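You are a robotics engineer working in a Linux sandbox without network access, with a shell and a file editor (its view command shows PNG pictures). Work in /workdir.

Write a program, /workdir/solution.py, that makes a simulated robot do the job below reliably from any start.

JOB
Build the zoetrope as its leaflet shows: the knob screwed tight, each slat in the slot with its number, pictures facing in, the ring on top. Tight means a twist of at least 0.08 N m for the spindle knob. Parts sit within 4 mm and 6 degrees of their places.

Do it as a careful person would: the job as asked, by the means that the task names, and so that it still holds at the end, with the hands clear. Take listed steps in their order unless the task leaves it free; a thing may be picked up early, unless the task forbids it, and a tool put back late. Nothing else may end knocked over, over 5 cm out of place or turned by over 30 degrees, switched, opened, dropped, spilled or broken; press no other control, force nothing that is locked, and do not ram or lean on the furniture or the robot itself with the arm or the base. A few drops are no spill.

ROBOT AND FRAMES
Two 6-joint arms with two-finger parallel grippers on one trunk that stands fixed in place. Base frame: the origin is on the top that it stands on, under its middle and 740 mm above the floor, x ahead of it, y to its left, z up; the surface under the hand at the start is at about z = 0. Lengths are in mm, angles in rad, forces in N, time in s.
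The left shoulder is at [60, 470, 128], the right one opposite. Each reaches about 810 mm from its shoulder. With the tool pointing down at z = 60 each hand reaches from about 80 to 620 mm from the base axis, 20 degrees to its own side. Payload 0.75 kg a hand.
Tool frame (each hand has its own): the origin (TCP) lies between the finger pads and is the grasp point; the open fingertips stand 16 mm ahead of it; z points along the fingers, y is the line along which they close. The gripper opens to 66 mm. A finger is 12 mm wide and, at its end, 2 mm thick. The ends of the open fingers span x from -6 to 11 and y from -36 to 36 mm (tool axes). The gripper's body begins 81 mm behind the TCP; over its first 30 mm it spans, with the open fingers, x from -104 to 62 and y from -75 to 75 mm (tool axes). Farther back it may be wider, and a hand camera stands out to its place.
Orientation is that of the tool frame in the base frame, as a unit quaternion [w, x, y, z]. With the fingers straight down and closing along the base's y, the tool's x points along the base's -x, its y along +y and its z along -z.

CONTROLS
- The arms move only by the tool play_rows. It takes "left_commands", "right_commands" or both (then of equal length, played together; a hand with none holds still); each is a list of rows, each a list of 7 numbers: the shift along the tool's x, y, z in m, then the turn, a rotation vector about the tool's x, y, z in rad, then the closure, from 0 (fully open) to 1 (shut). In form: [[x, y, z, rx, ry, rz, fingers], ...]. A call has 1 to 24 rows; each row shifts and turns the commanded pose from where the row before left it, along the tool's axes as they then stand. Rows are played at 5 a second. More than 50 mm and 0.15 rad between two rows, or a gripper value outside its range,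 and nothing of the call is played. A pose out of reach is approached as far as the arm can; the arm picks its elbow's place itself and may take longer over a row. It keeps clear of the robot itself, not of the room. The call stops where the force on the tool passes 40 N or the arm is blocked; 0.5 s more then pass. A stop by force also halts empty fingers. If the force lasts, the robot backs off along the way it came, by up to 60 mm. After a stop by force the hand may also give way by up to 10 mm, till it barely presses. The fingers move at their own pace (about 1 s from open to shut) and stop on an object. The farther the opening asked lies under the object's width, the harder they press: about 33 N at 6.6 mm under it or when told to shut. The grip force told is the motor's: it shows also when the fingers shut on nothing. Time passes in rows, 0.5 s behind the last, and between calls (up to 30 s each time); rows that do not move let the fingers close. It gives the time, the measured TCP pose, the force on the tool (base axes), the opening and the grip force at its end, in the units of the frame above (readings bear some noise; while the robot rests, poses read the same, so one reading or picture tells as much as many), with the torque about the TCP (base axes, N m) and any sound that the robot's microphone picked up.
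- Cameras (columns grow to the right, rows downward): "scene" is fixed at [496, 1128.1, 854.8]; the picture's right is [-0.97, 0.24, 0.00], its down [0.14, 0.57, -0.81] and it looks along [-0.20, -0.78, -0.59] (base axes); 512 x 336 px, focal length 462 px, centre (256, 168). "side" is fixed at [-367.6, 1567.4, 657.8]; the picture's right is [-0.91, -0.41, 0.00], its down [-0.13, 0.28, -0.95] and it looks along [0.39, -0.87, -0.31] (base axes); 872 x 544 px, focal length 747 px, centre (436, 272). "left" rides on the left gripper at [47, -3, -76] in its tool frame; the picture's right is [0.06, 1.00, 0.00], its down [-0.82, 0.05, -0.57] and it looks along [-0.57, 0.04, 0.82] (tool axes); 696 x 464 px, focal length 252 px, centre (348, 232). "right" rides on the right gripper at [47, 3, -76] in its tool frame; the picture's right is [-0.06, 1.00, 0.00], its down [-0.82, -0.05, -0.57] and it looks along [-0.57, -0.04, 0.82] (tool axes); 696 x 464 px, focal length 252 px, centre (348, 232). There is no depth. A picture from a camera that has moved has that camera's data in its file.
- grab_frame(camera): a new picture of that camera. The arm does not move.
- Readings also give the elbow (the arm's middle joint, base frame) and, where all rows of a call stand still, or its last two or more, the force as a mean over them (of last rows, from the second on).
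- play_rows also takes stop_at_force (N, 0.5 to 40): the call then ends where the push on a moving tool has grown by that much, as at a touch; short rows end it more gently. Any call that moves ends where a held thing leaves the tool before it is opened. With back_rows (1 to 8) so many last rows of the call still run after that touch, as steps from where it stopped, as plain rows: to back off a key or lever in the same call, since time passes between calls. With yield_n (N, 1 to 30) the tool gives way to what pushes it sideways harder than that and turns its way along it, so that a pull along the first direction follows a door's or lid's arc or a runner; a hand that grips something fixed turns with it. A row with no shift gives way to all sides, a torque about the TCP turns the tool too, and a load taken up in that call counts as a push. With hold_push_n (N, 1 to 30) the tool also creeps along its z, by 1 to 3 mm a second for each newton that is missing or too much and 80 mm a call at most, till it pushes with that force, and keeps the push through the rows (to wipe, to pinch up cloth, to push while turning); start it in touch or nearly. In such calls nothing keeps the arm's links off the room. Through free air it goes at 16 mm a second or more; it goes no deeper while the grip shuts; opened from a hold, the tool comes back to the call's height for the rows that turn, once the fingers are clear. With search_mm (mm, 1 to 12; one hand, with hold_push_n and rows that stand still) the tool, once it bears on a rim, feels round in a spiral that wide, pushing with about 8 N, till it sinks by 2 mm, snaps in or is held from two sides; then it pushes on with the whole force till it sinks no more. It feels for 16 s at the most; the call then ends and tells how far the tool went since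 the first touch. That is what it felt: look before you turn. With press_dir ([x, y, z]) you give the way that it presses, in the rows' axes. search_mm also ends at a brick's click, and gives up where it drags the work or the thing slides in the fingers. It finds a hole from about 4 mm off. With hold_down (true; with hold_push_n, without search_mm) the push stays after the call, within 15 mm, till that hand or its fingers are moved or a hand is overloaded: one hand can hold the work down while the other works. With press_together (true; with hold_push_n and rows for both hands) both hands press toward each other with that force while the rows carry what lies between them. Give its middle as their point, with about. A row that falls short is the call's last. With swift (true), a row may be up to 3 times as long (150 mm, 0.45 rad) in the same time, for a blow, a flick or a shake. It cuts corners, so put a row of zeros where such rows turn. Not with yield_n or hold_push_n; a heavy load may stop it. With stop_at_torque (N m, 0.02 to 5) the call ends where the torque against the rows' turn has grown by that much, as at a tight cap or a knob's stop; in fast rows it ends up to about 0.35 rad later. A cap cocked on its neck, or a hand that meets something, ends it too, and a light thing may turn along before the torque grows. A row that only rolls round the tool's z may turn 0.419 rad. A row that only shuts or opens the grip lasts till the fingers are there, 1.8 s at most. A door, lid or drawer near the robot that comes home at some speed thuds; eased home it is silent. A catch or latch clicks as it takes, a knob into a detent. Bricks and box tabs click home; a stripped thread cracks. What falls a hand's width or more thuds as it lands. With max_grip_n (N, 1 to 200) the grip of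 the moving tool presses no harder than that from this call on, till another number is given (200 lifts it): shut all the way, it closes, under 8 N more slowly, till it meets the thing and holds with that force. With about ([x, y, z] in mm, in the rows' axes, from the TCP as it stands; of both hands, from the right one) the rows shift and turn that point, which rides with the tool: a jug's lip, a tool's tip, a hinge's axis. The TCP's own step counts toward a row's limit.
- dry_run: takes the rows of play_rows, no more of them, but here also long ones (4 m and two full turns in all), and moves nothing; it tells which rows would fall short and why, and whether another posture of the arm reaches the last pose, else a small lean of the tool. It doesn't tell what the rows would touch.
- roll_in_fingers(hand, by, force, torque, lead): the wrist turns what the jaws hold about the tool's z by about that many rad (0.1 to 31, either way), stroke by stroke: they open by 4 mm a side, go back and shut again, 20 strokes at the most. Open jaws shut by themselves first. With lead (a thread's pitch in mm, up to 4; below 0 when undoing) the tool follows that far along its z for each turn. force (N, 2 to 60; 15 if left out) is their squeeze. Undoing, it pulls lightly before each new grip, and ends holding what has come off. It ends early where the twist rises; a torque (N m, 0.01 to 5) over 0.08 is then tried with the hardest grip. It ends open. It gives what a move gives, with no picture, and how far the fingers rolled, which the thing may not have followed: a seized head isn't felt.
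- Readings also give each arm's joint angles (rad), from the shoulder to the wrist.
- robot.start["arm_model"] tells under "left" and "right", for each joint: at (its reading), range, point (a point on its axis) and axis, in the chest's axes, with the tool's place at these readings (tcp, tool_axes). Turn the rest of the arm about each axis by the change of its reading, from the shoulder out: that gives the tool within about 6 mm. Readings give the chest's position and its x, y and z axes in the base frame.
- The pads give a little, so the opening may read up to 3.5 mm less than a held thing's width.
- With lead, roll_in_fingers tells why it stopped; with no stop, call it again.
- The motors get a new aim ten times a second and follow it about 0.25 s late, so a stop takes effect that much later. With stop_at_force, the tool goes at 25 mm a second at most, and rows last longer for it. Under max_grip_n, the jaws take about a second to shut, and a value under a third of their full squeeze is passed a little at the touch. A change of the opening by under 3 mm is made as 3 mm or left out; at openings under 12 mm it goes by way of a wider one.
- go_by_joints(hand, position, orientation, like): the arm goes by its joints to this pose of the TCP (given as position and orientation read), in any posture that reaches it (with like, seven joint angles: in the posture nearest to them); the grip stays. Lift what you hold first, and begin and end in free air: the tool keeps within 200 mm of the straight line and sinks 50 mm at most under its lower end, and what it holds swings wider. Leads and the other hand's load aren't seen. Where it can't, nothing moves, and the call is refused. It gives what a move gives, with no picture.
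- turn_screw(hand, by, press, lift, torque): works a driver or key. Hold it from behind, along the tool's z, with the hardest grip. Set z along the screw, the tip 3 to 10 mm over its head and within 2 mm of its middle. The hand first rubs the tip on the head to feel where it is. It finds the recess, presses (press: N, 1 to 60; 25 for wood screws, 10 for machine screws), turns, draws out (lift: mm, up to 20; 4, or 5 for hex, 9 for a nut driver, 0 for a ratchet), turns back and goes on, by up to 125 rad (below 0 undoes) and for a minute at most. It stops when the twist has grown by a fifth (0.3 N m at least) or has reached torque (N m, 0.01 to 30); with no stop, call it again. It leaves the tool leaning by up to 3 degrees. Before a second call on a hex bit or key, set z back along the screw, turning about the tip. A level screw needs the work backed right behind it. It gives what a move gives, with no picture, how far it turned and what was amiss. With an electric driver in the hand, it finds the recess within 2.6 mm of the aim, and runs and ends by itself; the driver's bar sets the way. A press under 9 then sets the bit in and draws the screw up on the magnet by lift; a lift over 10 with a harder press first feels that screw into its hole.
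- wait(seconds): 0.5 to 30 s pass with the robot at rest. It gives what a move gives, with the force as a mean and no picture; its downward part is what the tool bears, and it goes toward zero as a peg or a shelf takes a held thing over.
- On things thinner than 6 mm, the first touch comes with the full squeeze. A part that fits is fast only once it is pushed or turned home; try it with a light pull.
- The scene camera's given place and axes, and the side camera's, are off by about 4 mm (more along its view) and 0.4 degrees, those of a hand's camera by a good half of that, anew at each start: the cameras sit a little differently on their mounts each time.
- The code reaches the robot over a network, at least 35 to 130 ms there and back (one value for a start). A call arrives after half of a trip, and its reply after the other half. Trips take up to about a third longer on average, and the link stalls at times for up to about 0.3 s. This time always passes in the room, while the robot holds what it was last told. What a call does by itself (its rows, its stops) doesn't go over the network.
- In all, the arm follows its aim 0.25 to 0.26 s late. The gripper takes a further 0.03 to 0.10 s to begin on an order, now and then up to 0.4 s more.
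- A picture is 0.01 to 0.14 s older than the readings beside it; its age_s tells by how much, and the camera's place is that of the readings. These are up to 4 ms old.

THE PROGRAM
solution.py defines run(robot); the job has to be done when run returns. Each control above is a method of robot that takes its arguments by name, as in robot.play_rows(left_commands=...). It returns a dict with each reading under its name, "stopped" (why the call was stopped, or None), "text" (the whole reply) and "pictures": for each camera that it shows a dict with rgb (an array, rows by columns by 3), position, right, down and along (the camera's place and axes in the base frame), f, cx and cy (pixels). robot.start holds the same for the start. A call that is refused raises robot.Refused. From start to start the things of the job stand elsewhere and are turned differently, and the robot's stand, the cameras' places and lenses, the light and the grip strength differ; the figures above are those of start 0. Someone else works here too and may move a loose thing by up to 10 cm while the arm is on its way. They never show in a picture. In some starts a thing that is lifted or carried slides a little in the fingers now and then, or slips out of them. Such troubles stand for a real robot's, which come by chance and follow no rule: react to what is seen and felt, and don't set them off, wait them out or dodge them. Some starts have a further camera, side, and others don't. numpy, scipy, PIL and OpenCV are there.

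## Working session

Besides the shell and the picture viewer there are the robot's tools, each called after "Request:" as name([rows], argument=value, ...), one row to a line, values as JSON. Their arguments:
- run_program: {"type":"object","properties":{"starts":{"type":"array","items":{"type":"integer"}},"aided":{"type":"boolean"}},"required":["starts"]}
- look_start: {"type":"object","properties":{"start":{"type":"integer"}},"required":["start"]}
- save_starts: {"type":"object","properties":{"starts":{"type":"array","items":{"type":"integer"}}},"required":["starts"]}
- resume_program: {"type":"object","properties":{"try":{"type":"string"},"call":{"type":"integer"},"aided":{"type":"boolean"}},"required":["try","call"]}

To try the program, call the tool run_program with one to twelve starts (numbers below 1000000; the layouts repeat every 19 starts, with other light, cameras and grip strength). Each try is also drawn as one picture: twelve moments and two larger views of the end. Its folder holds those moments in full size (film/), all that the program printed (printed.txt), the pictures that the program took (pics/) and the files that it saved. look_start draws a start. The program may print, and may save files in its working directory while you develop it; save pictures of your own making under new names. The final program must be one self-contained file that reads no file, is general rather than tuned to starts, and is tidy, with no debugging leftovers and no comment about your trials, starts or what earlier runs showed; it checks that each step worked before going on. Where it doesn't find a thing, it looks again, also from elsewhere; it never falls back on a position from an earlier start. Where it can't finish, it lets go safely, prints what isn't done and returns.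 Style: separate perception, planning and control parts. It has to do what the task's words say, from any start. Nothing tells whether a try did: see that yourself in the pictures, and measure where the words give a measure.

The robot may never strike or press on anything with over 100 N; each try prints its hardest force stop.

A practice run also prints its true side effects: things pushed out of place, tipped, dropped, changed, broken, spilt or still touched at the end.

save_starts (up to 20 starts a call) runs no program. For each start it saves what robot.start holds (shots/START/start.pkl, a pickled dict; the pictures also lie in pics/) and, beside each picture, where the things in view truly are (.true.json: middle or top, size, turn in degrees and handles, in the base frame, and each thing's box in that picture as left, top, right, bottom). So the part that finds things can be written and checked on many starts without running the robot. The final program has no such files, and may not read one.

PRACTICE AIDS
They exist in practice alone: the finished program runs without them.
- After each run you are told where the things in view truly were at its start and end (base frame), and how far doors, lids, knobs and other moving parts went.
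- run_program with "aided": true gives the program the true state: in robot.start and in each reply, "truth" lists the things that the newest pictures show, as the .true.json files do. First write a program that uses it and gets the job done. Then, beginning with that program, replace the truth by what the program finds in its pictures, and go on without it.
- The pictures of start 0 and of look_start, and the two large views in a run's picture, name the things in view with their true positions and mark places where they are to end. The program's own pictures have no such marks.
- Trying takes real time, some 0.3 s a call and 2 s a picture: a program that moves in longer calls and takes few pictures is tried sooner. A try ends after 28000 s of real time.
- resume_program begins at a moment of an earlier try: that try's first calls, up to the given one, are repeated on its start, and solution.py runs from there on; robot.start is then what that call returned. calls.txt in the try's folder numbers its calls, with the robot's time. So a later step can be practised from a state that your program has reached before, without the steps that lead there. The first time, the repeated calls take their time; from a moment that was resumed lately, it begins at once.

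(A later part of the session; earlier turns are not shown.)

```bash
cd /workdir && cat src/80_handle* src/90_job*
```

```text
# ======================================================================================
# Control: handling the parts
# ======================================================================================

def tolerance(tilt, yaw, across, height):
    return np.array([tilt * DEG, tilt * DEG, yaw * DEG, across, across, height])


class Fitter:
    """Takes parts, carries them and fits them."""

    TOUCHED = spread(np.array([0.5, 0.5, 3]) * DEG, (0.8, 0.8, 0.1))    # how far a touch may shift the disc
    STROKE = 2.55       # the wrist rolls from minus this to plus this
    TIGHT = 0.2         # N m as the wrist reads it, its own friction included

    def __init__(self, calibration, scene, planner, mover, lookout):
        self.calibration, self.scene, self.planner = calibration, scene, planner
        self.mover, self.lookout = mover, lookout

    # ----- taking and letting go

    def close_on(self, arm, tool, width):
        """Lowers the open hand to a pose and shuts it. False, with the hand open again, where it didn't get the thing."""
        gap = arm.gap
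        arm.glide(arm.above(tool, 12))
        arm.settle(arm.above(tool, 12), tolerance(1.2, 2, 0.9, 2.5))
        for _ in range(3):
            left = arm.tool[2, 3] - tool[2, 3]
            if left < 1.2 or not arm.lower(left, 1 + int(left / 5), free=left > 6):
                break
        if arm.tool[2, 3] - tool[2, 3] < 4:
            arm.relax()
            arm.set_gap(0)
            if max(width - 4.2, 0.9) < arm.gap < width + 2:
                return True
        arm.set_gap(gap)
        self.rise(arm)
        return False

    def rise(self, arm, height=STAND_OFF):
        return arm.glide(shifted(arm.tool, height * Z), 10)

    def check_grip(self, arm):
        name = arm.load
        if arm.gap < max(grip_width(name) - 5, 0.9):
            arm.load = None
            self.scene.hints[name] = [arm.tool[:3, 3] * (1, 1, 0), *self.scene.hints.get(name, [])]
            raise Trouble(f"the {title(name)} slipped out of the hand")

    def recover(self):
        """Gets both hands clear after a step has failed."""
        for arm in self.mover.arms:
            if not arm.load:
                arm.set_gap(min(FULL_GAP, arm.gap + 14))
            if self.planner.room(arm).gap(arm.tool) < 15:
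                self.rise(arm)

    def let_go(self, arm, spare=16):
        arm.relax()
        arm.set_gap(grip_width(arm.load) + spare)
        arm.load = None

    def take_hold(self, name):
        """Shuts a hand on a loose part; gives the arm, and the tool's pose in the part's frame."""
        for _ in range(6):
            if self.scene.frame(name) is None:
                self.lookout.find(name)
            planned = self.scene.frame(name)
            if planned is None:
                raise Trouble(f"the {title(name)} is nowhere to be seen")
            arm, hold, gap = choose_grip(self.planner, name)
            arm.set_gap(gap)
            self.mover.travel(arm, shifted(planned @ hold, STAND_OFF * Z))
            if not self.lookout.refit(arm.look(), name):
                self.lookout.find(name)
                continue
            change = twist_between(planned, self.scene.frame(name))
            if length(change[3:]) > 8 or length(change[:3]) > 8 * DEG:
                continue
            if self.close_on(arm, self.scene.frame(name) @ hold, grip_width(name)):
                return arm, hold
            self.lookout.find(name)
        raise Trouble(f"the {title(name)} could not be taken")

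    def pick(self, name):
        """Takes a loose part and lifts it; gives the arm that holds it."""
        for arm in self.mover.arms:
            if arm.load == name:
                return arm
        arm, hold = self.take_hold(name)
        off = twist_between(pose(), inverse(arm.tool) @ self.scene.frame(name) @ hold)
        arm.load, arm.in_hand = name, twisted(pose(), off * (0, 1, 0, 1, 0, 1)) @ inverse(hold)    # the pads square the rest
        arm.as_taken = arm.in_hand
        self.scene.forget(name)
        self.rise(arm, 60 if name in NUMBERS else STAND_OFF)
        self.check_grip(arm)
        return arm

    def put_down(self, arm, frame):
        """Stands the part in hand in a free place."""
        name, tool = arm.load, frame @ inverse(arm.in_hand)
        self.mover.travel(arm, shifted(tool, 40 * Z))
        arm.glide(shifted(tool, 10 * Z), 10)
        arm.settle(arm.above(tool, 8), tolerance(1, 4, 2, 2.5), arm.in_hand[:3, 3])
        self.check_grip(arm)
        arm.lower(arm.load_frame[2, 3] - frame[2, 3] + 4)
        frame = pose((*arm.load_frame[:2, 3], frame[2, 3]), frame[:3, :3])
        self.let_go(arm)
        if name in self.lookout.LOOSE:
            self.calibration.set_landmark(name, frame, self.lookout.LOOSE[name] / 400)
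        else:
            self.scene.places[name] = frame
        self.rise(arm, 55)

    def put_aside(self, arm):
        """Stands the part in hand on the nearest free spot in easy reach."""
        if arm.load in TUBES and arm.in_hand[2, 2] > 0:
            arm.in_hand = arm.in_hand @ pose(TUBES[arm.load].height * Z, turn(math.pi * X))
        middle = arm.chain.shoulder * (1, 1, 0) + 330 * toward(-np.sign(arm.chain.shoulder[1]) * 0.6)
        spots = sorted(middle + box(np.arange(-160, 161, 20), np.arange(-160, 161, 20), [0]), key=lambda p: length(p - middle))
        radius = np.linalg.norm(np.concatenate(bodies(arm.load))[:, :2], axis=1).max() + 10
        for spot in np.array(spots)[spot_gaps(self.planner, spots) > radius + 20][:12]:
            cost, frame = choose_placing(self.planner, arm, pose(spot + self.scene.floor(spot) * Z))
            if cost < 3:
                return self.put_down(arm, frame)
        raise Trouble(f"there is no room to put the {title(arm.load)} down")

    def pick_upright(self, name):
        """Takes a part with the fingers along its axis; one that needs a slanted grip is stood up first."""
        for _ in range(3):
            arm = self.pick(name)
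            if arm.in_hand[2, 2] < -math.cos(10 * DEG):
                return arm
            self.put_aside(arm)
        raise Trouble(f"the {name} does not stay upright")

    def bring_foot_near(self):
        """Slides the foot, which is too heavy to carry, to where both hands reach it well."""
        if better_site(self.planner) is None:
            return
        arm, _ = self.take_hold("foot")
        site, start = better_site(self.planner), arm.tool
        if site is not None:
            arm.drag(site - self.scene.axis)
        self.scene.landmarks["foot"] = shifted(self.scene.frame("foot"), (arm.tool - start)[:3, 3] * (1, 1, 0))
        self.calibration.loosen("foot", spread(0, (3, 3, 0)))
        arm.set_gap(30)
        self.rise(arm, 65)
        self.lookout.study(arm, "foot", self.lookout.STUDY[:2])

    # ----- the parts on the spindle

    def lower_onto_spindle(self, arm, yaw, miss):
        """Sets the part in hand on the spindle's tip. Gives the function from its height to the tool's pose."""
        def tool_at(height):
            return pose(self.scene.axis + miss + height * Z, turn(yaw * Z)) @ inverse(arm.in_hand)

        for _ in range(4):
            before = self.scene.axis
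            if length(twist_between(arm.tool, tool_at(SPINDLE_TOP + 16))[3:]) > 20:
                self.mover.travel(arm, tool_at(SPINDLE_TOP + 25))
            arm.glide(tool_at(SPINDLE_TOP + 12))
            self.check_grip(arm)
            view = self.lookout.check_load(arm)
            self.lookout.confirm_base(arm, None if arm.load == "disc" else view)
            if length(self.scene.axis - before) < 6:
                break
        arm.settle(arm.above(tool_at(SPINDLE_TOP), 6), tolerance(0.8, 4, 0.45, 2), arm.in_hand[:3, 3], 10)
        arm.lower(arm.load_frame[2, 3] - SPINDLE_TOP + (7 if arm.load == "knob" else 10), 5)
        self.check_grip(arm)
        self.calibration.loosen(self.scene.base, self.TOUCHED if self.scene.base == "disc" else spread(0, (0.6, 0.6, 0)))
        return tool_at

    @staticmethod
    def misses():
        """The shifts of the aim for one try after another."""
        return np.r_[np.zeros((2, 3)), rim(4), rim(4) @ turn(math.pi / 4 * Z) * 1.8]

    def slip_on(self, name):
        """Puts the bearing, the disc or the spacer on the spindle."""
        arm = self.pick_upright(name)
        slot_one_at_work = work_seat(self.planner)[:3, :3] @ turn(30 * DEG * Z)
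        _, frame = choose_placing(self.planner, arm, pose(self.scene.axis + SPINDLE_TOP * Z, slot_one_at_work),
                                  0.8 if name == "disc" else 0)
        if frame is None:
            raise Trouble("the spindle is out of reach")
        for miss in self.misses():
            tool_at = self.lower_onto_spindle(arm, heading(frame[:3, 0]), miss)
            if arm.load_frame[2, 3] > SPINDLE_TOP - 4.5 and name != "disc":
                arm.feel_round(3)
            if arm.load_frame[2, 3] < SPINDLE_TOP - 4.5:
                break
            self.rise(arm, 14)
        else:
            raise Trouble(f"the {name} does not go onto the spindle")
        arm.glide(tool_at(SEATS[name] - 3), 6, free=False)
        frame = pose(self.scene.axis + SEATS[name] * Z, turn(heading(arm.load_frame[:3, 0]) * Z))
        self.let_go(arm)
        self.scene.mounted.append(name)
        if name == "disc":
            self.calibration.set_landmark(name, frame, spread(np.array([1, 1, 8]) * DEG, (1.5, 1.5, 0.3)))
        arm.glide(tool_at(SPINDLE_TOP + 25))
        if name == "disc":
            self.lookout.study(arm, name, self.lookout.STUDY[:2])
            del self.scene.landmarks["foot"]
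        else:
            self.check_seat(arm, name)

    def check_seat(self, arm, name):
        """Looks whether a part that was let go sits in its place; one that doesn't show there counts as lost."""
        view = arm.look()
        for swing in (0, 0.7, -0.7, None):
            if view is not None:
                self.scene.mounted.remove(name)
                self.lookout.sight(view.without(carry(self.scene.seat(name), body) for body in bodies(name)), self.scene.base)
                offset = self.lookout.offset_from_seat(self.calibration.refresh(view), name)
                self.scene.mounted.append(name)
                if offset is not None and length(offset[3:]) < 3.5:
                    return
            if swing is not None:
                view = self.lookout.look_at(arm, self.scene.seat(name)[:3, 3], 200, swing=swing, lean=25 * DEG)
        self.scene.mounted.remove(name)
        self.scene.hints[name] = [self.scene.axis]
        raise Trouble(f"the {title(name)} does not sit in its place")

    def screw_knob(self):
        """Starts the knob on the thread and turns it tight, stroke by stroke."""
        arm = self.pick_upright("knob")
        facing = heading(self.scene.axis - arm.chain.shoulder)
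        yaw = heading((pose(axes=tool_axes(facing + self.STROKE)) @ arm.in_hand)[:3, 0])
        for miss in self.misses():
            self.lower_onto_spindle(arm, yaw, miss)
            arm.roll(self.STROKE - arm.aim[5], 0.3)
            resting = arm.tool[2, 3]
            arm.relax()
            arm.lower(-6, 2)
            risen = arm.tool[2, 3] - resting
            self.check_grip(arm)
            if risen < 2.5:
                break
            self.rise(arm, 14)
            arm.roll(-self.STROKE - arm.aim[5])
        else:
            raise Trouble("the knob does not take the thread")
        arm.lower(4, 1)
        height = arm.tool[2, 3]
        self.let_go(arm)
        self.scene.mounted.append("knob")
        self.tighten(arm, height)

    def tighten(self, arm, height):
        lowest = SEATS["knob"] + FINGER_TIP + 2
        for _ in range(14):
            arm.set_gap(grip_width("knob") + 16)
            arm.roll(-self.STROKE - arm.aim[5])
            self.calibration.loosen("disc", self.TOUCHED)
            self.lookout.sight(arm.look(), "disc")
            axes = turn_onto(arm.tool[:3, 2], -Z) @ arm.tool[:3, :3]
            arm.settle(pose(self.scene.axis + max(height, lowest) * Z, axes), tolerance(0.8, 6, 0.7, 1.5))
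            arm.set_gap(0)
            if arm.gap < grip_width("knob") - 5:
                raise Trouble("the knob is not on the spindle")
            arm.lower(3, 1)
            start = arm.joints[5]
            ran = arm.roll(self.STROKE - arm.aim[5], 0.22, stop_at_torque=0.12)
            height -= (arm.joints[5] - start) / (2 * math.pi) * 1.25
            if not ran or abs(arm.moment[2]) > 0.12:
                for _ in range(12):
                    arm.roll(0.04)
                    if abs(arm.moment[2]) > self.TIGHT:
                        arm.set_gap(grip_width("knob") + 16)
                        arm.relax()
                        self.rise(arm)
                        self.calibration.loosen("disc", spread(np.array([0.5, 0.5, 20]) * DEG, (1.5, 1.5, 0.1)))
                        return self.check_seat(arm, "knob")
        raise Trouble("the knob does not get tight")

    # ----- the slats

    def swing_round(self, arm, angle):
        """Carries the hand round the spindle, and with it the disc that it has hold of."""
        count = 1 + int(abs(angle) / (5 * DEG))
        turns = [turned_about(self.scene.axis, angle * (i + 1) / count * Z) for i in range(count)]
        start = arm.tool
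        arm.follow([arm.joints_for(each @ start) for each in turns], 12, free=False)
        angle = wrapped(heading(arm.tool[:3, 3] - self.scene.axis) - heading(start[:3, 3] - self.scene.axis))
        self.scene.landmarks["disc"] = turned_about(self.scene.axis, angle * Z) @ self.scene.landmarks["disc"]
        self.calibration.loosen("disc", self.TOUCHED)

    def bring_slot_round(self, number):
        """Turns the disc, by its rim or by a slat, till a slot is near the work place."""
        for _ in range(6):
            angle = turn_to_work(self.planner, number)
            if abs(angle) < 20 * DEG and self.lookout.dial_read:
                return
            if abs(angle) >= 20 * DEG:
                angle = float(np.clip(angle, -1.7, 1.7))
                (arm, hold, gap), width = choose_turning(self.planner, angle)
                arm.set_gap(gap)
                self.mover.travel(arm, shifted(self.scene.frame("disc") @ hold, STAND_OFF * Z))
                before = self.scene.frame("disc")
                seen = self.lookout.sight(arm.look(), "disc")
                if seen and length(twist_between(before, self.scene.frame("disc")) * (0, 0, 60, 1, 1, 1)) < 8 \
                        and self.close_on(arm, self.scene.frame("disc") @ hold, width):
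                    self.swing_round(arm, angle)
                    arm.relax()
                    arm.set_gap(gap)
                    self.rise(arm)
            self.lookout.confirm_base(self.mover.nearest(self.scene.axis)[0])
        raise Trouble(f"slot {number} does not come round")

    def insert_slat(self, number):
        self.bring_slot_round(number)
        arm = self.pick(number)

        def mouth():
            frame = self.scene.frame("disc") @ slot_frame(number)
            return pose(frame[:3, 3], turn(heading(frame[:3, 0]) * Z))

        def tool_at(height, out=0.0, along=0.0):
            return mouth() @ pose((out, along, height)) @ inverse(arm.in_hand)

        def depth():
            return mouth()[2, 3] - arm.load_frame[2, 3]

        for out, along, _ in self.misses() * (1, 1.6, 0):
            for _ in range(4):
                before = mouth()
                if length(twist_between(arm.tool, tool_at(10))[3:]) > 20:
                    self.mover.travel(arm, max((tool_at(14, away) for away in (35, 25, 15)), key=self.planner.room(arm).gap))
                arm.glide(tool_at(10, 15))
                self.check_grip(arm)
                self.lookout.confirm_base(arm, self.lookout.check_load(arm))
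                if length(mouth()[:3, 3] - before[:3, 3]) < 6:
                    break
            arm.glide(tool_at(7, out, along), 10)
            arm.settle(arm.above(tool_at(0, out, along), 5), tolerance(1, 1.2, 0.6, 2.2), arm.in_hand[:3, 3])
            arm.lower(9 - depth(), 4)
            self.calibration.loosen("disc", self.TOUCHED)
            self.check_grip(arm)
            if depth() > 3:
                arm.lower(SLOT_DEPTH + 6 - depth())
                if depth() > SLOT_DEPTH - 3:
                    break
            self.rise(arm, depth() + 10)
        else:
            raise Trouble(f"slat {number} does not go into its slot")
        if number + 1 in NUMBERS:
            arm.relax()
            self.swing_round(arm, np.clip(turn_to_work(self.planner, number + 1), -0.9, 0.9))
            arm.lower(4, 1)
        self.let_go(arm, 14)
        self.scene.mounted.append(number)
        self.rise(arm)
        self.check_seat(arm, number)

    # ----- the ring

    def lay_ring(self):
        arm = self.pick("ring")
        tops = SEATS["disc"] + RIM_TOP - SLOT_DEPTH + SLAT_HEIGHT
        _, frame = choose_placing(self.planner, arm, self.scene.seat("ring"))
        if frame is None:
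            raise Trouble("the drum is out of reach")

        def tool_at(height, miss=0):
            return pose(self.scene.axis + miss + height * Z, frame[:3, :3]) @ inverse(arm.in_hand)

        for miss in self.misses() * 2:
            for _ in range(4):
                before = self.scene.axis
                if length(twist_between(arm.tool, tool_at(tops + 15))[3:]) > 20:
                    self.mover.travel(arm, tool_at(tops + 28))
                self.check_grip(arm)
                self.lookout.check_load(arm)
                self.lookout.confirm_base(arm)
                if length(self.scene.axis - before) < 6:
                    break
            arm.glide(tool_at(tops + 8, miss), 10)
            arm.settle(arm.above(tool_at(tops - 4, miss), 10), tolerance(0.7, 4, 0.8, 2.5), arm.in_hand[:3, 3])
            arm.lower(arm.load_frame[2, 3] - SEATS["ring"] + 5, 6)
            self.calibration.loosen("disc", self.TOUCHED)
            if arm.load_frame[2, 3] < SEATS["ring"] + 4:
                break
            self.rise(arm, 20)
        else:
            raise Trouble("the ring does not go over the slats")
        self.let_go(arm, 14)
        self.scene.mounted.append("ring")
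        self.rise(arm)
        self.check_seat(arm, "ring")


# ======================================================================================
# The job
# ======================================================================================

class Job:
    """The leaflet's steps in their order, each tried again after a mishap."""

    ORDER = ("bearing", "disc", "spacer", "knob", *NUMBERS, "ring")
    TRIES = 3

    def __init__(self, robot):
        start = robot.start
        chest = pose(start["chest position"], np.array(start["chest axes"]).T)
        self.robot = robot
        self.calibration = Calibration({side: Chain(start["arm_model"][side], chest) for side in SIDES})
        self.arms = [Arm(robot, side, self.calibration) for side in SIDES]
        self.scene = Scene(self.calibration)
        self.planner = Planner(self.scene, self.arms)
        self.mover = Mover(self.planner)
        self.lookout = Lookout(self.calibration, self.scene, self.planner, self.mover)
        self.fitter = Fitter(self.calibration, self.scene, self.planner, self.mover, self.lookout)

    def prepare(self):
        for side in SIDES:
            self.lookout.calibrate_mount(side, self.robot.start["pictures"][side])
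        self.lookout.survey()
        self.lookout.read_racks()
        for name in ("ring", "knob", "spacer", "bearing"):
            self.lookout.find(name)

    def mount(self, name):
        if name in ("bearing", "disc"):
            self.fitter.bring_foot_near()
        if name in NUMBERS:
            self.fitter.insert_slat(name)
        elif name == "knob":
            self.lookout.study(self.mover.nearest(self.scene.frame(name)[:3, 3])[0], "disc")
            self.fitter.screw_knob()
        elif name == "ring":
            self.fitter.lay_ring()
        else:
            self.fitter.slip_on(name)

    def attempt(self, step, *arguments):
        for tries_left in reversed(range(self.TRIES)):
            try:
                return step(*arguments)
            except (Trouble, self.robot.Refused):
                self.fitter.recover()
                if not tries_left:
                    raise

    def build(self):
        self.attempt(self.prepare)
        for name in self.ORDER:
            if name not in self.scene.mounted:
                self.attempt(self.mount, name)
        for arm in self.arms:
            self.mover.park(arm)


def run(robot):
    Job(robot).build()
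```

```bash
cd /workdir && cat dev/build.sh dev/hooks.py dev/spy.py dev/off.py dev/shot.py dev/load.py dev/sum.sh; ls; ls runs 2>/dev/null | tail; python dev/lay.py
```

```text
#!/bin/bash
# usage: dev/build.sh final | dev/build.sh [extra dev files]   (dev build with tracing)
cd /workdir
if [ "$1" = final ]; then cat src/*.py > solution.py
else (cat src/*.py; sed '/^exec(open/{r dev/hooks.py
d}' dev/spy.py; [ $# -gt 0 ] && cat "$@") > solution.py; fi
python -m py_compile solution.py && wc -l solution.py
for n in ('survey', 'study', 'find', 'confirm_base'): trace(Lookout, n, True)
trace(Lookout, 'read_racks', True, lambda r, s: sorted((k, v[:2, 3].round().tolist()) for k, v in s.scene.places.items() if k in NUMBERS))
trace(Lookout, 'sight', after=lambda r, s, v, n: f'{lastfit()} m{s.calibration.misfit:.0f} ' + both(n, s.scene.landmarks.get(n)) if r else lastfit())
trace(Lookout, 'candidates', nargs=0)
trace(Lookout, 'recognise', after=lambda r, s, v, n: both(n, s.scene.frame(n)))
trace(Lookout, 'refit', after=lambda r, s, v, n: lastfit() + ' ' + both(n, s.scene.frame(n)))
trace(Lookout, 'check_load', after=lambda r, s, a: lastfit() + ' ' + both(a.load, a.load_frame))
trace(Lookout, 'offset_from_seat', after=lambda r, s, v, n: lastfit() + ' ' + both(n, ST['fit'].pose))
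trace(None, 'fit_tube', nargs=1)
trace(None, 'choose_grip', after=lambda r, p, n: 'tool ' + brief(p.scene.frame(n) @ r.hold @ pose(axes=np.diag([-1, 1, -1]))))
for n in ('pick', 'put_down', 'put_aside', 'bring_foot_near', 'slip_on', 'check_seat', 'screw_knob', 'tighten', 'insert_slat', 'lay_ring', 'bring_slot_round'): trace(Fitter, n, True)
trace(Fitter, 'close_on', nargs=2, after=lambda r, s, a, t, w: f'gap {a.gap} off {twist_between(t, a.tool) * U6}')
trace(Fitter, 'swing_round')
_settle = Arm.settle
def settle(self, tool, tol, point=(0, 0, 0), *a, **k):
    n = ST['calls']; r = _settle(self, tool, tol, point, *a, **k)
    if not r: say('settle failed', ST['calls'] - n, twist_between(tool @ pose(point), self.tool @ pose(point)) * U6)
    return r
Arm.settle = settle
_lower = Arm.lower
def lower(self, depth, *a, **k):
    z = self.tool[2, 3]; r = _lower(self, depth, *a, **k)
    if self.load: say('lower %.1f went %.1f' % (depth, z - self.tool[2, 3]), self.load_frame[:3, 3] - JOB.scene.axis, 'gap', self.gap)
    return r
Arm.lower = lower
trace(Arm, 'feel_round', after=lambda r, a, w: a.load_frame[:3, 3] - JOB.scene.axis)
trace(Arm, 'roll', after=lambda r, a, *x: 'j5 %.2f z %.1f mz %.2f' % (a.joints[5], a.tool[2, 3], a.moment[2]))


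import pickle, traceback, time, sys, os
np.set_printoptions(precision=1, suppress=True, linewidth=220)
OUT = open('out.txt', 'w'); MOV = open('moves.txt', 'w')
U6 = np.array([57.3, 57.3, 57.3, 1, 1, 1])
ST = dict(calls=0, t=0.0, pics=0, depth=0)
SHOTS = []
def say(*a): print(f"{ST['calls']:4d} {ST['t']:5.0f} " + ' ' * ST['depth'], *a, file=OUT, flush=True)
class Spy:
    def __init__(s, robot):
        s.robot = robot; s.start = robot.start; s.Refused = robot.Refused
    def __getattr__(s, n):
        def f(**k):
            r = getattr(s.robot, n)(**k); ST['calls'] += 1; ST['t'] = r.get('t', ST['t']); ST['reply'] = {a: b for a, b in r.items() if a != 'pictures'}
            if n == 'grab_frame': ST['pics'] += 1; ST['truth'] = r.get('truth'); ST['raw'] = r['pictures'][k['camera']]['rgb']
            if n == 'play_rows':
                sd = 'left' if 'left_commands' in k else 'right'; rows = np.array(k[sd + '_commands'])
                print(ST['calls'], sd[0], len(rows), np.array(r[sd + '_position']), 'F', np.array(r[sd + '_contact_force']), 'M', r[sd + '_moment'], 'gap', r[sd + '_finger_gap'], 'sum', rows[:, :3].sum(0) * 1000, rows[:, 3:6].sum(0) * 57.3, 'j', r[sd + '_joint angles'], {a: b for a, b in k.items() if 'commands' not in a} or '', file=MOV, flush=True)
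            if r.get('stopped'): say('STOPPED', r['stopped'][:150])
            return r
        return f
def brief(x):
    if isinstance(x, Arm): return x.side[0].upper()
    if isinstance(x, View): return 'v%s' % getattr(x, 'id', '')
    if isinstance(x, Fit): return 'fit(%.2f,%d)' % (x.share, x.count)
    if isinstance(x, np.ndarray): return str(x[:3, 3]) + '^%.1f>%.0f' % (tilt_of(x) / DEG, heading(x[:3, 0]) / DEG) if x.shape == (4, 4) else str(x) if x.size < 7 else '.'
    if isinstance(x, (tuple, list)): return '(' + ','.join(map(brief, x[:5])) + ')'
    if isinstance(x, (float, np.floating)): return '%.2f' % x
    return str(x) if x is None or isinstance(x, (str, int, bool, np.bool_)) else ''
def trace(owner, name, enter=False, after=None, nargs=3):
    g = globals() if owner is None else None; f = g[name] if g else getattr(owner, name)
    def w(*a, **k):
        head = name + ' ' + ' '.join(filter(None, map(brief, a[:nargs])))
        if enter: say(head); ST['depth'] += 1
        try: r = f(*a, **k)
        except Trouble as e:
            if not getattr(e, 'said', 0): say('TROUBLE', name, e); e.said = 1
            raise
        finally: ST['depth'] -= enter
        if after: say(head, '->', brief(r), after(r, *a))
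        elif not enter: say(head, '->', brief(r))
        return r
    if g: g[name] = w
    else: setattr(owner, name, w)
def true_of(name, near=None):
    T = [t for t in ST.get('truth') or [] if t['name'].endswith(' slat' if name in NUMBERS else ' ' + name)]
    if not T: return ''
    t = min(T, key=lambda t: length(np.array(t['centre']) - near)) if near is not None else T[0]
    return f"true {t['centre']} ^{t['tilt']}>{t['yaw']}"
def centre(name, F): return carry(F, Z * {'foot': 47.5, 'disc': 13, 'ring': 8, 'knob': 8.5, 'bearing': 6, 'spacer': 6}.get(name, 42.5))
def both(name, F): return '' if F is None else f'est {centre(name, F)} ^{tilt_of(F) / DEG:.1f}>{heading(F[:3, 0]) / DEG:.0f} ' + true_of(name, centre(name, F))
_look = Arm.look
def look(self):
    v = _look(self); v.id = ST['pics']; os.makedirs('v', exist_ok=True); cv2.imwrite('v/%d.jpg' % v.id, np.clip(v.rgb, 0, 255).astype(np.uint8)[..., ::-1], [cv2.IMWRITE_JPEG_QUALITY, 97])
    SHOTS.append(dict(id=v.id, side=v.side, camera=v.camera, tool=v.tool, gap=v.gap, focal=v.focal, centre=v.centre, truth=ST['truth'], load=self.load, as_taken=self.as_taken, in_hand=self.in_hand, things=JOB.scene.things(), mounted=list(JOB.scene.mounted), boards=dict(JOB.scene.boards), joints=v.joints, read=v.read))
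    return v
Arm.look = look
_best = best_fit
def best_fit(*a, **k):
    ST['fit'] = _best(*a, **k); ST['moved'] = twist_between(a[2], ST['fit'].pose) * U6; return ST['fit']
lastfit = lambda: brief(ST.get('fit')) + ' d' + str(ST.get('moved'))
exec(open('/workdir/dev/hooks.py').read())
def keep(name):
    JOB.robot = None
    for a in JOB.arms: a.robot = None
    pickle.dump((dict(cal=JOB.calibration.__dict__, scene={k: v for k, v in JOB.scene.__dict__.items() if k != 'landmarks'}, look={k: v for k, v in JOB.lookout.__dict__.items() if k not in ('calibration', 'scene', 'planner', 'mover')},
                      arms=[{k: v for k, v in a.__dict__.items() if k not in ('robot', 'calibration', 'chain')} for a in JOB.arms], chains=None) | dict(cal={k: v for k, v in JOB.calibration.__dict__.items() if k != 'chains'}), START, {k: ST[k] for k in ('calls', 'pics')}), open(f'k_{name}.pkl', 'wb'))
    JOB.robot = ROBOT
    for a in JOB.arms: a.robot = ROBOT
    say('KEPT', name)
def restore(path):
    global START
    K, START, st = pickle.load(open('/workdir/runs/' + path + '.pkl', 'rb')); ROBOT.start = START; ST.update(st)
    job = Job(ROBOT); job.calibration.__dict__.update(K['cal']); job.scene.__dict__.update(K['scene']); job.scene.landmarks = job.calibration.landmarks; job.lookout.__dict__.update(K['look'])
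    for a, d in zip(job.arms, K['arms']): a.__dict__.update(d)
    job.prepare = lambda: None
    return job
_mount = Job.mount
def mount(self, name):
    if not os.path.exists(f'k_{name}.pkl'): keep(name)
    return _mount(self, name)
Job.mount = mount
RESUME = None
def go(job): job.build()
def run(robot):
    global JOB, ROBOT, START
    ROBOT = Spy(robot); START = {k: v for k, v in robot.start.items() if k != 'pictures'}
    JOB = restore(RESUME) if RESUME else Job(ROBOT)
    try: go(JOB)
    except Exception as e:
        say('EXC', repr(e), [(f.name, f.lineno) for f in traceback.extract_tb(e.__traceback__) if f.name not in ('w', 'run', 'go')])
    finally:
        keep('end'); say('END', JOB.scene.mounted, 'cpu', round(time.process_time())); pickle.dump(SHOTS, open('shots.pkl', 'wb'))
exec(open('/workdir/dev/shot.py').read())
class Dummy: pass
def offline(path):
    K, START, st = pickle.load(open('/workdir/runs/' + path + '.pkl', 'rb')); R = Dummy(); R.start = START
    job = Job(R); job.calibration.__dict__.update(K['cal']); job.scene.__dict__.update(K['scene']); job.scene.landmarks = job.calibration.landmarks; job.lookout.__dict__.update(K['look'])
    for a, d in zip(job.arms, K['arms']): a.__dict__.update(d)
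    return job
def put(arm, tool):
    arm.joints = arm.joints_for(tool); arm.read = arm.chain.forward(arm.joints)
exec(open('/workdir/dev/load.py').read())
U6 = np.array([57.3, 57.3, 57.3, 1, 1, 1])
def shots(run):
    V = {}
    for d in pickle.load(open(f'/workdir/runs/{run}/shots.pkl', 'rb')): V[d['id']] = d
    def get(i):
        d = V[i]; rgb = cv2.imread(f'/workdir/runs/{run}/v/{i}.jpg')[..., ::-1]
        v = View(dict(rgb=rgb, f=d['focal'], cx=d['centre'][0] + .5, cy=d['centre'][1] + .5), d['camera']); v.__dict__.update(d)
        return v.without(carry(v.tool, h) for h in finger_hulls(v.gap))
    get.all = V
    return get
def truth(v, name): return [t for t in v.truth or [] if t['name'].endswith(name)]
if __name__ == '__main__' and len(__import__('sys').argv) > 2 and __import__('sys').argv[0].endswith('shot.py'):
    import sys; ims = []
    for a in sys.argv[1:]:
        if not a.isdigit(): g = shots(a); continue
        v = g(int(a)); items = []
        if v.load: items.append(carry(v.tool @ v.in_hand, np.concatenate(bodies(v.load))))
        else: items.append(np.zeros((1, 3)))
        items.append(np.concatenate([carry(f, b) for n, f in v.things.items() for b in bodies(n)]) if v.things else np.zeros((1, 3)))
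        im = overlay(v, items, k=1); cv2.putText(im, a, (5, 20), 0, .7, (255, 255, 0), 2); ims.append(im)
    sheet(ims, min(len(ims), 2 if len(ims) < 5 else 3), scale=1 if len(ims) < 5 else 0.75)
import os, glob, pickle
os.environ['OMP_NUM_THREADS']='1'; os.environ['OPENBLAS_NUM_THREADS']='1'
for _f in sorted(glob.glob('/workdir/src/*.py')): exec(compile(open(_f).read(), _f, 'exec'))
np.set_printoptions(precision=2, suppress=True, linewidth=220)
def overlay(v, items, box=None, k=2, gamma=1):
    im = cv2.resize((255*(v.rgb/255)**gamma).astype(np.uint8), None, fx=k, fy=k, interpolation=cv2.INTER_CUBIC)
    for P, col in zip(items, [(0,255,255),(255,0,255),(0,0,255),(0,255,0)]*9):
        for p in v.project(P):
            if np.all(np.abs(p) < 5000): cv2.circle(im, (int((p[0] + .5) * k), int((p[1] + .5) * k)), 1, col, -1)
    if box is not None:
        x0,y0,x1,y1=[int(b) for b in box]; im=cv2.copyMakeBorder(im,400*k,400*k,400*k,400*k,cv2.BORDER_CONSTANT)[(y0+400)*k:(y1+400)*k, (x0+400)*k:(x1+400)*k]
    return im
def around(v,p,r): u=np.clip(v.project(p),-100,800).astype(int); return (u[0]-r,u[1]-r,u[0]+r,u[1]+r)
def sheet(ims, cols, out='/workdir/tmp/m.png', scale=1):
    h=max(i.shape[0] for i in ims); w=max(i.shape[1] for i in ims); M=np.zeros((h*((len(ims)+cols-1)//cols),w*cols,3),np.uint8)
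    for j,i in enumerate(ims): M[j//cols*h:j//cols*h+i.shape[0],j%cols*w:j%cols*w+i.shape[1]]=i
    if scale!=1: M=cv2.resize(M,None,fx=scale,fy=scale,interpolation=cv2.INTER_AREA)
    cv2.imwrite(out,M[...,::-1])
def pts(shape,T,v): return placed(shape(carry(inverse(T),v.eye)),T).points
def load_log(run): return pickle.load(open(f'/workdir/runs/{run}/log.pkl','rb'))
class Replay:
    def __init__(s,L): s.start=L[0][2]
    def grab_frame(s,**k): return s.next
def views_of(run):
    L=load_log(run); st=L[0][2]; C=Calibration({s:Chain(st['arm_model'][s],pose(st['chest position'])) for s in SIDES}); R=Replay(L); A={s:Arm(R,s,C) for s in SIDES}; V=[]; tr=st.get('truth')
    for i,(n,k,r,tag) in enumerate(L):
        if 'left_position' in r:
            for a in A.values(): a.take(r)
        if n=='grab_frame' and k['camera'] in SIDES:
            R.next=r; v=A[k['camera']].look(); v.truth=r.get('truth'); v.call=i; v.tag=tag; V.append(v)
    return st,C,V
#!/bin/bash
for d in /workdir/runs/$1_start*; do echo "== $(basename $d)"; grep -E "TROUBLE|EXC|END|STOPPED" $d/out.txt | grep -v "torque grew" | sed 's/(the readings are.*//; s/  */ /g' | cut -c1-${2:-190} | tail -${3:-7}; done
__pycache__
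dev
pics
runs
shots
solution.py
src
start0
tmp
019_start1
019_start16
020_start16
021_start16
022_start0
022_start1
022_start10
022_start16
022_start4
022_start5
0 bea(360,229,15,0) dis(153,249,22,7) foo(236,46,47,0) spa(376,77,6,0) R (400.0, -380.0) L (411.0, 474.0) 12 [381, 377, 245] [349, -50, 246] ['side']
1 bea(268,428,15,0) dis(274,234,22,0) foo(325,26,47,0) spa(459,216,15,0) R (497.0, -395.0) L (485.0, 463.0) 12 [286, 207, 301] [286, -35, 265] ['side']
2 bea(198,327,6,0) dis(228,208,21,6) foo(324,34,47,0) spa(208,412,9,90) R (499.0, -416.0) L (475.0, 480.0) 12 [325, 263, 281] [340, -90, 243] ['side']
3 bea(500,504,6,0) dis(137,232,20,5) foo(240,34,47,0) spa(227,457,15,0) R (403.0, -415.0) L (411.0, 474.0) 12 [309, 282, 316] [341, -87, 243] ['side']
4 bea(215,426,6,0) dis(255,282,22,0) foo(352,42,47,0) spa(290,400,15,0) R (480.0, -412.0) L (507.0, 480.0) 12 [275, 221, 325] [286, -40, 283] ['side']
5 bea(254,453,15,0) dis(311,319,22,0) foo(266,95,47,0) spa(113,248,6,0) R (430.0, -360.0) L (461.0, 524.0) 12 [300, 290, 270] [287, -27, 243] ['side']
6 bea(337,438,15,0) dis(227,248,21,6) foo(318,49,47,0) spa(242,394,15,0) R (511.0, -406.0) L (500.0, 464.0) 12 [345, 235, 245] [344, -77, 243] ['side']
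7 bea(292,445,15,0) dis(330,267,22,0) foo(336,25,47,0) spa(205,411,9,90) R (511.0, -406.0) L (477.0, 474.0) 12 [402, 324, 244] [349, -45, 243] ['side']
8 bea(512,482,6,0) dis(246,247,22,0) foo(216,34,47,0) spa(319,112,6,0) R (400.0, -422.0) L (398.0, 451.0) 12 [361, 305, 271] [287, -21, 242] ['side']
9 boa(396,339,11,0) dis(249,420,21,6) foo(350,39,47,0) kno(409,-301,18,0) rin(320,-173,17,0) spa(701,278,6,0) R (501.0, -284.0) L (511.0, 474.0) 10 [338, 244, 245] [340, -94, 243] ['side']
10 bea(268,149,6,0) dis(271,302,22,0) foo(356,34,47,0) spa(314,183,15,0) R (502.0, -389.0) L (511.0, 474.0) 12 [278, 218, 319] [347, -60, 243] ['side']
11 bea(313,499,15,0) dis(261,269,22,0) foo(215,48,47,0) spa(27,148,6,0) R (377.0, -416.0) L (411.0, 474.0) 12 [340, 242, 245] [350, -50, 243] ['side']
12 bea(411,476,15,0) dis(225,301,22,6) foo(317,60,47,0) spa(246,423,15,0) R (499.0, -368.0) L (488.0, 451.0) 12 [411, 368, 244] [287, -25, 243] ['side']
13 bea(241,526,15,0) dis(284,321,22,0) foo(307,90,47,0) spa(163,242,9,90) R (451.0, -333.0) L (427.0, 530.0) 12 [360, 369, 245] [395, -470, 203] ['side']
14 bea(123,290,6,0) dis(261,269,22,0) foo(237,59,47,0) spa(109,345,6,0) R (398.0, -418.0) L (411.0, 474.0) 12 [292, 300, 331] [350, -48, 243] ['side']
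15 bea(428,229,15,0) dis(242,399,22,0) foo(314,6,47,0) spa(632,456,6,0) R (501.0, -411.0) L (491.0, 460.0) 12 [307, 174, 244] [348, -58, 243] ['side']
16 bea(222,68,6,0) dis(237,285,22,0) foo(324,32,47,0) spa(284,416,15,0) R (494.0, -405.0) L (485.0, 480.0) 12 [301, 183, 244] [285, -49, 285] ['side']
17 bea(360,519,6,0) dis(265,235,22,0) foo(335,10,47,0) spa(191,411,6,0) R (490.0, -413.0) L (511.0, 474.0) 12 [304, 178, 245] [342, -88, 244] ['side']
18 bea(472,192,15,0) dis(244,388,21,6) foo(360,9,47,0) spa(388,130,6,0) R (487.0, -393.0) L (506.0, 479.0) 12 [282, 213, 295] [345, -71, 243] ['side']
```

```bash
cd /workdir && dev/sum.sh 022; for s in 4 5; do echo == $s; grep -n "lay_ring" runs/022_start$s/out.txt | head -1; awk '/KEPT ring/{f=1} f' runs/022_start$s/out.txt | cut -c1-220 | head -32; done
```

```text
== 022_start0
 622 980 TROUBLE bring_slot_round slot 12 does not come round
 670 1058 TROUBLE bring_slot_round slot 12 does not come round
 722 1140 TROUBLE bring_slot_round slot 12 does not come round
 722 1140 EXC Trouble('slot 12 does not come round') [('build', 2266), ('attempt', 2256), ('mount', 2380), ('mount', 2244), ('insert_slat', 2129), ('bring_slot_round', 2126)]
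 722 1140 END ['foot', 'bearing', 'disc', 'spacer', 'knob', 1, 2, 3, 4, 5, 6, 7, 8, 9, 10, 11] cpu 94
== 022_start1
 608 953 TROUBLE find the disc is nowhere to be seen
 649 1006 TROUBLE find the disc is nowhere to be seen
 690 1059 TROUBLE find the disc is nowhere to be seen
 691 1061 EXC Trouble('the disc is nowhere to be seen') [('build', 2266), ('attempt', 2256), ('mount', 2380), ('mount', 2244), ('insert_slat', 2149), ('confirm_base', 1681), ('find', 1746)]
 691 1061 END ['foot', 'bearing', 'disc', 'spacer', 'knob', 1, 2, 3, 4, 5, 6, 7, 8, 9, 10, 11] cpu 90
== 022_start10
 626 1010 TROUBLE find the disc is nowhere to be seen
 667 1064 TROUBLE find the disc is nowhere to be seen
 708 1118 TROUBLE find the disc is nowhere to be seen
 709 1120 EXC Trouble('the disc is nowhere to be seen') [('build', 2266), ('attempt', 2256), ('mount', 2380), ('mount', 2244), ('insert_slat', 2149), ('confirm_base', 1681), ('find', 1746)]
 709 1120 END ['foot', 'bearing', 'disc', 'spacer', 'knob', 1, 2, 3, 4, 5, 6, 7, 8, 9, 10, 11] cpu 109
== 022_start16
 601 912 TROUBLE find the disc is nowhere to be seen
 641 962 TROUBLE find the disc is nowhere to be seen
 681 1013 TROUBLE find the disc is nowhere to be seen
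 683 1017 EXC Trouble('the disc is nowhere to be seen') [('build', 2266), ('attempt', 2256), ('mount', 2380), ('mount', 2244), ('insert_slat', 2149), ('confirm_base', 1681), ('find', 1746)]
 683 1017 END ['foot', 'bearing', 'disc', 'spacer', 'knob', 1, 2, 3, 4, 5, 6, 7, 8, 9, 10, 11] cpu 75
== 022_start4
 659 1035 TROUBLE find the disc is nowhere to be seen
 727 1120 TROUBLE find the disc is nowhere to be seen
 762 1163 TROUBLE find the disc is nowhere to be seen
 797 1205 TROUBLE find the disc is nowhere to be seen
 797 1205 EXC Trouble('the disc is nowhere to be seen') [('build', 2266), ('attempt', 2256), ('mount', 2380), ('mount', 2249), ('lay_ring', 2192), ('confirm_base', 1681), ('find', 1746)]
 797 1205 END ['foot', 'bearing', 'disc', 'spacer', 'knob', 1, 2, 3, 4, 5, 6, 7, 8, 9, 10, 11, 12] cpu 123
== 022_start5
 55 96 TROUBLE find the right hand was stopped on its way
 110 187 STOPPED stopped in row 10 (right hand): the arm was blocked (upper arm on something outside); the commanded pose is now the measured one
 110 187 TROUBLE find the right hand was stopped on its way
 165 280 STOPPED stopped in row 10 (right hand): the arm was blocked (upper arm on something outside); the commanded pose is now the measured one
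 165 280 TROUBLE find the right hand was stopped on its way
 165 280 EXC Trouble('the right hand was stopped on its way') [('build', 2263), ('attempt', 2256), ('prepare', 2238), ('find', 1741), ('look_at', 1553), ('travel', 1517)]
 165 280 END ['foot'] cpu 45
== 4
391: 679  1058  lay_ring 
 679  1058  KEPT ring
 679  1058  lay_ring 
 679  1058   pick ring
 679  1058    choose_grip ring -> (R,[ 62.2 -31.9  19. ]^180.0>-120,39.90) tool [ 317.1 -208.3   35.5]^3.8>60
 683  1066    refit v114 ring -> True fit(0.74,81) d[ 0.7 -0.4  0.1 -1.3  0.1 -2. ] est [ 254.1 -176.9   18. ] ^3.8>0 
 689  1072    close_on R -> True gap 15.7 off [-0.4  0.2 -0.2 -0.7 -0.2 -1.5]
 692  1078   check_load R -> v115 fit(0.72,28) d[ 0.2  0.2  0.1 -0.8 -0.2  0.5] est [225.1  -1.9 172. ] ^0.4>-30 
 692  1078   confirm_base R
 695  1082    sight v116 disc -> False fit(0.94,29) d[ 0.1  0.  -0.  -0.2 -0.3  0.1]
 697  1083    sight v117 disc -> False fit(0.94,30) d[ 0.  -0.   0.   0.1  0.  -0. ]
 697  1083    find disc
 699  1084     sight v118 disc -> False fit(0.93,39) d[ 0.1  0.  -0.   0.  -0.2  0.1]
 699  1084     recognise v118 disc -> False est [227.   -2.5  61.8] ^0.1>180 true [230.0, -3.0, 61.0] ^0>90.0
 703  1088     sight v119 disc -> False fit(0.79,34) d[ 0.1  0.  -0.   0.1 -0.1  0.1]
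 703  1088     sight v120 disc -> False fit(0.83,35) d[ 0.1  0.1 -0.  -0.2 -0.1  0.1]
 715  1102     sight v121 disc -> False fit(0.83,19) d[-0.   0.   0.   0.1 -0.   0. ]
 715  1102     sight v122 disc -> False fit(0.94,16) d[-0.  -0.  -0.  -0.1  0.1 -0.1]
 715  1102     sight v123 disc -> False fit(1.00,8) d[ 0.   0.  -0.  -0.2  0.  -0. ]
 715  1102     sight v124 disc -> False fit(0.00,0) d[0. 0. 0. 0. 0. 0.]
 715  1102     sight v125 disc -> False fit(0.90,9) d[-0.   0.   0.   0.3 -0.  -0.1]
 715  1102     sight v126 disc -> False fit(0.00,0) d[0. 0. 0. 0. 0. 0.]
 727  1120     sight v127 disc -> False fit(1.00,7) d[ 0.   0.  -0.  -0.1 -0.1 -0. ]
 727  1120     sight v128 disc -> False fit(0.91,10) d[-0.  -0.  -0.  -0.1  0.  -0. ]
 727  1120     sight v129 disc -> False fit(0.00,0) d[0. 0. 0. 0. 0. 0.]
 727  1120     sight v130 disc -> False fit(0.00,0) d[0. 0. 0. 0. 0. 0.]
 727  1120     sight v131 disc -> False fit(0.00,0) d[0. 0. 0. 0. 0. 0.]
 727  1120     sight v132 disc -> False fit(0.87,33) d[ 0.1  0.1 -0.  -0.  -0.1  0. ]
 727  1120     TROUBLE find the disc is nowhere to be seen
 727  1120  lay_ring 
 727  1120   pick ring
 728  1120   check_load R -> v133 fit(0.79,30) d[ 0.4  0.3  0.1 -0.9 -0.2  0.9] est [225.   -2.  172.4] ^0.5>-30 
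 728  1120   confirm_base R
== 5
```

```bash
cd /workdir && python dev/shot.py 022_start4 114 115 116 118
```

```text
(no output)
```

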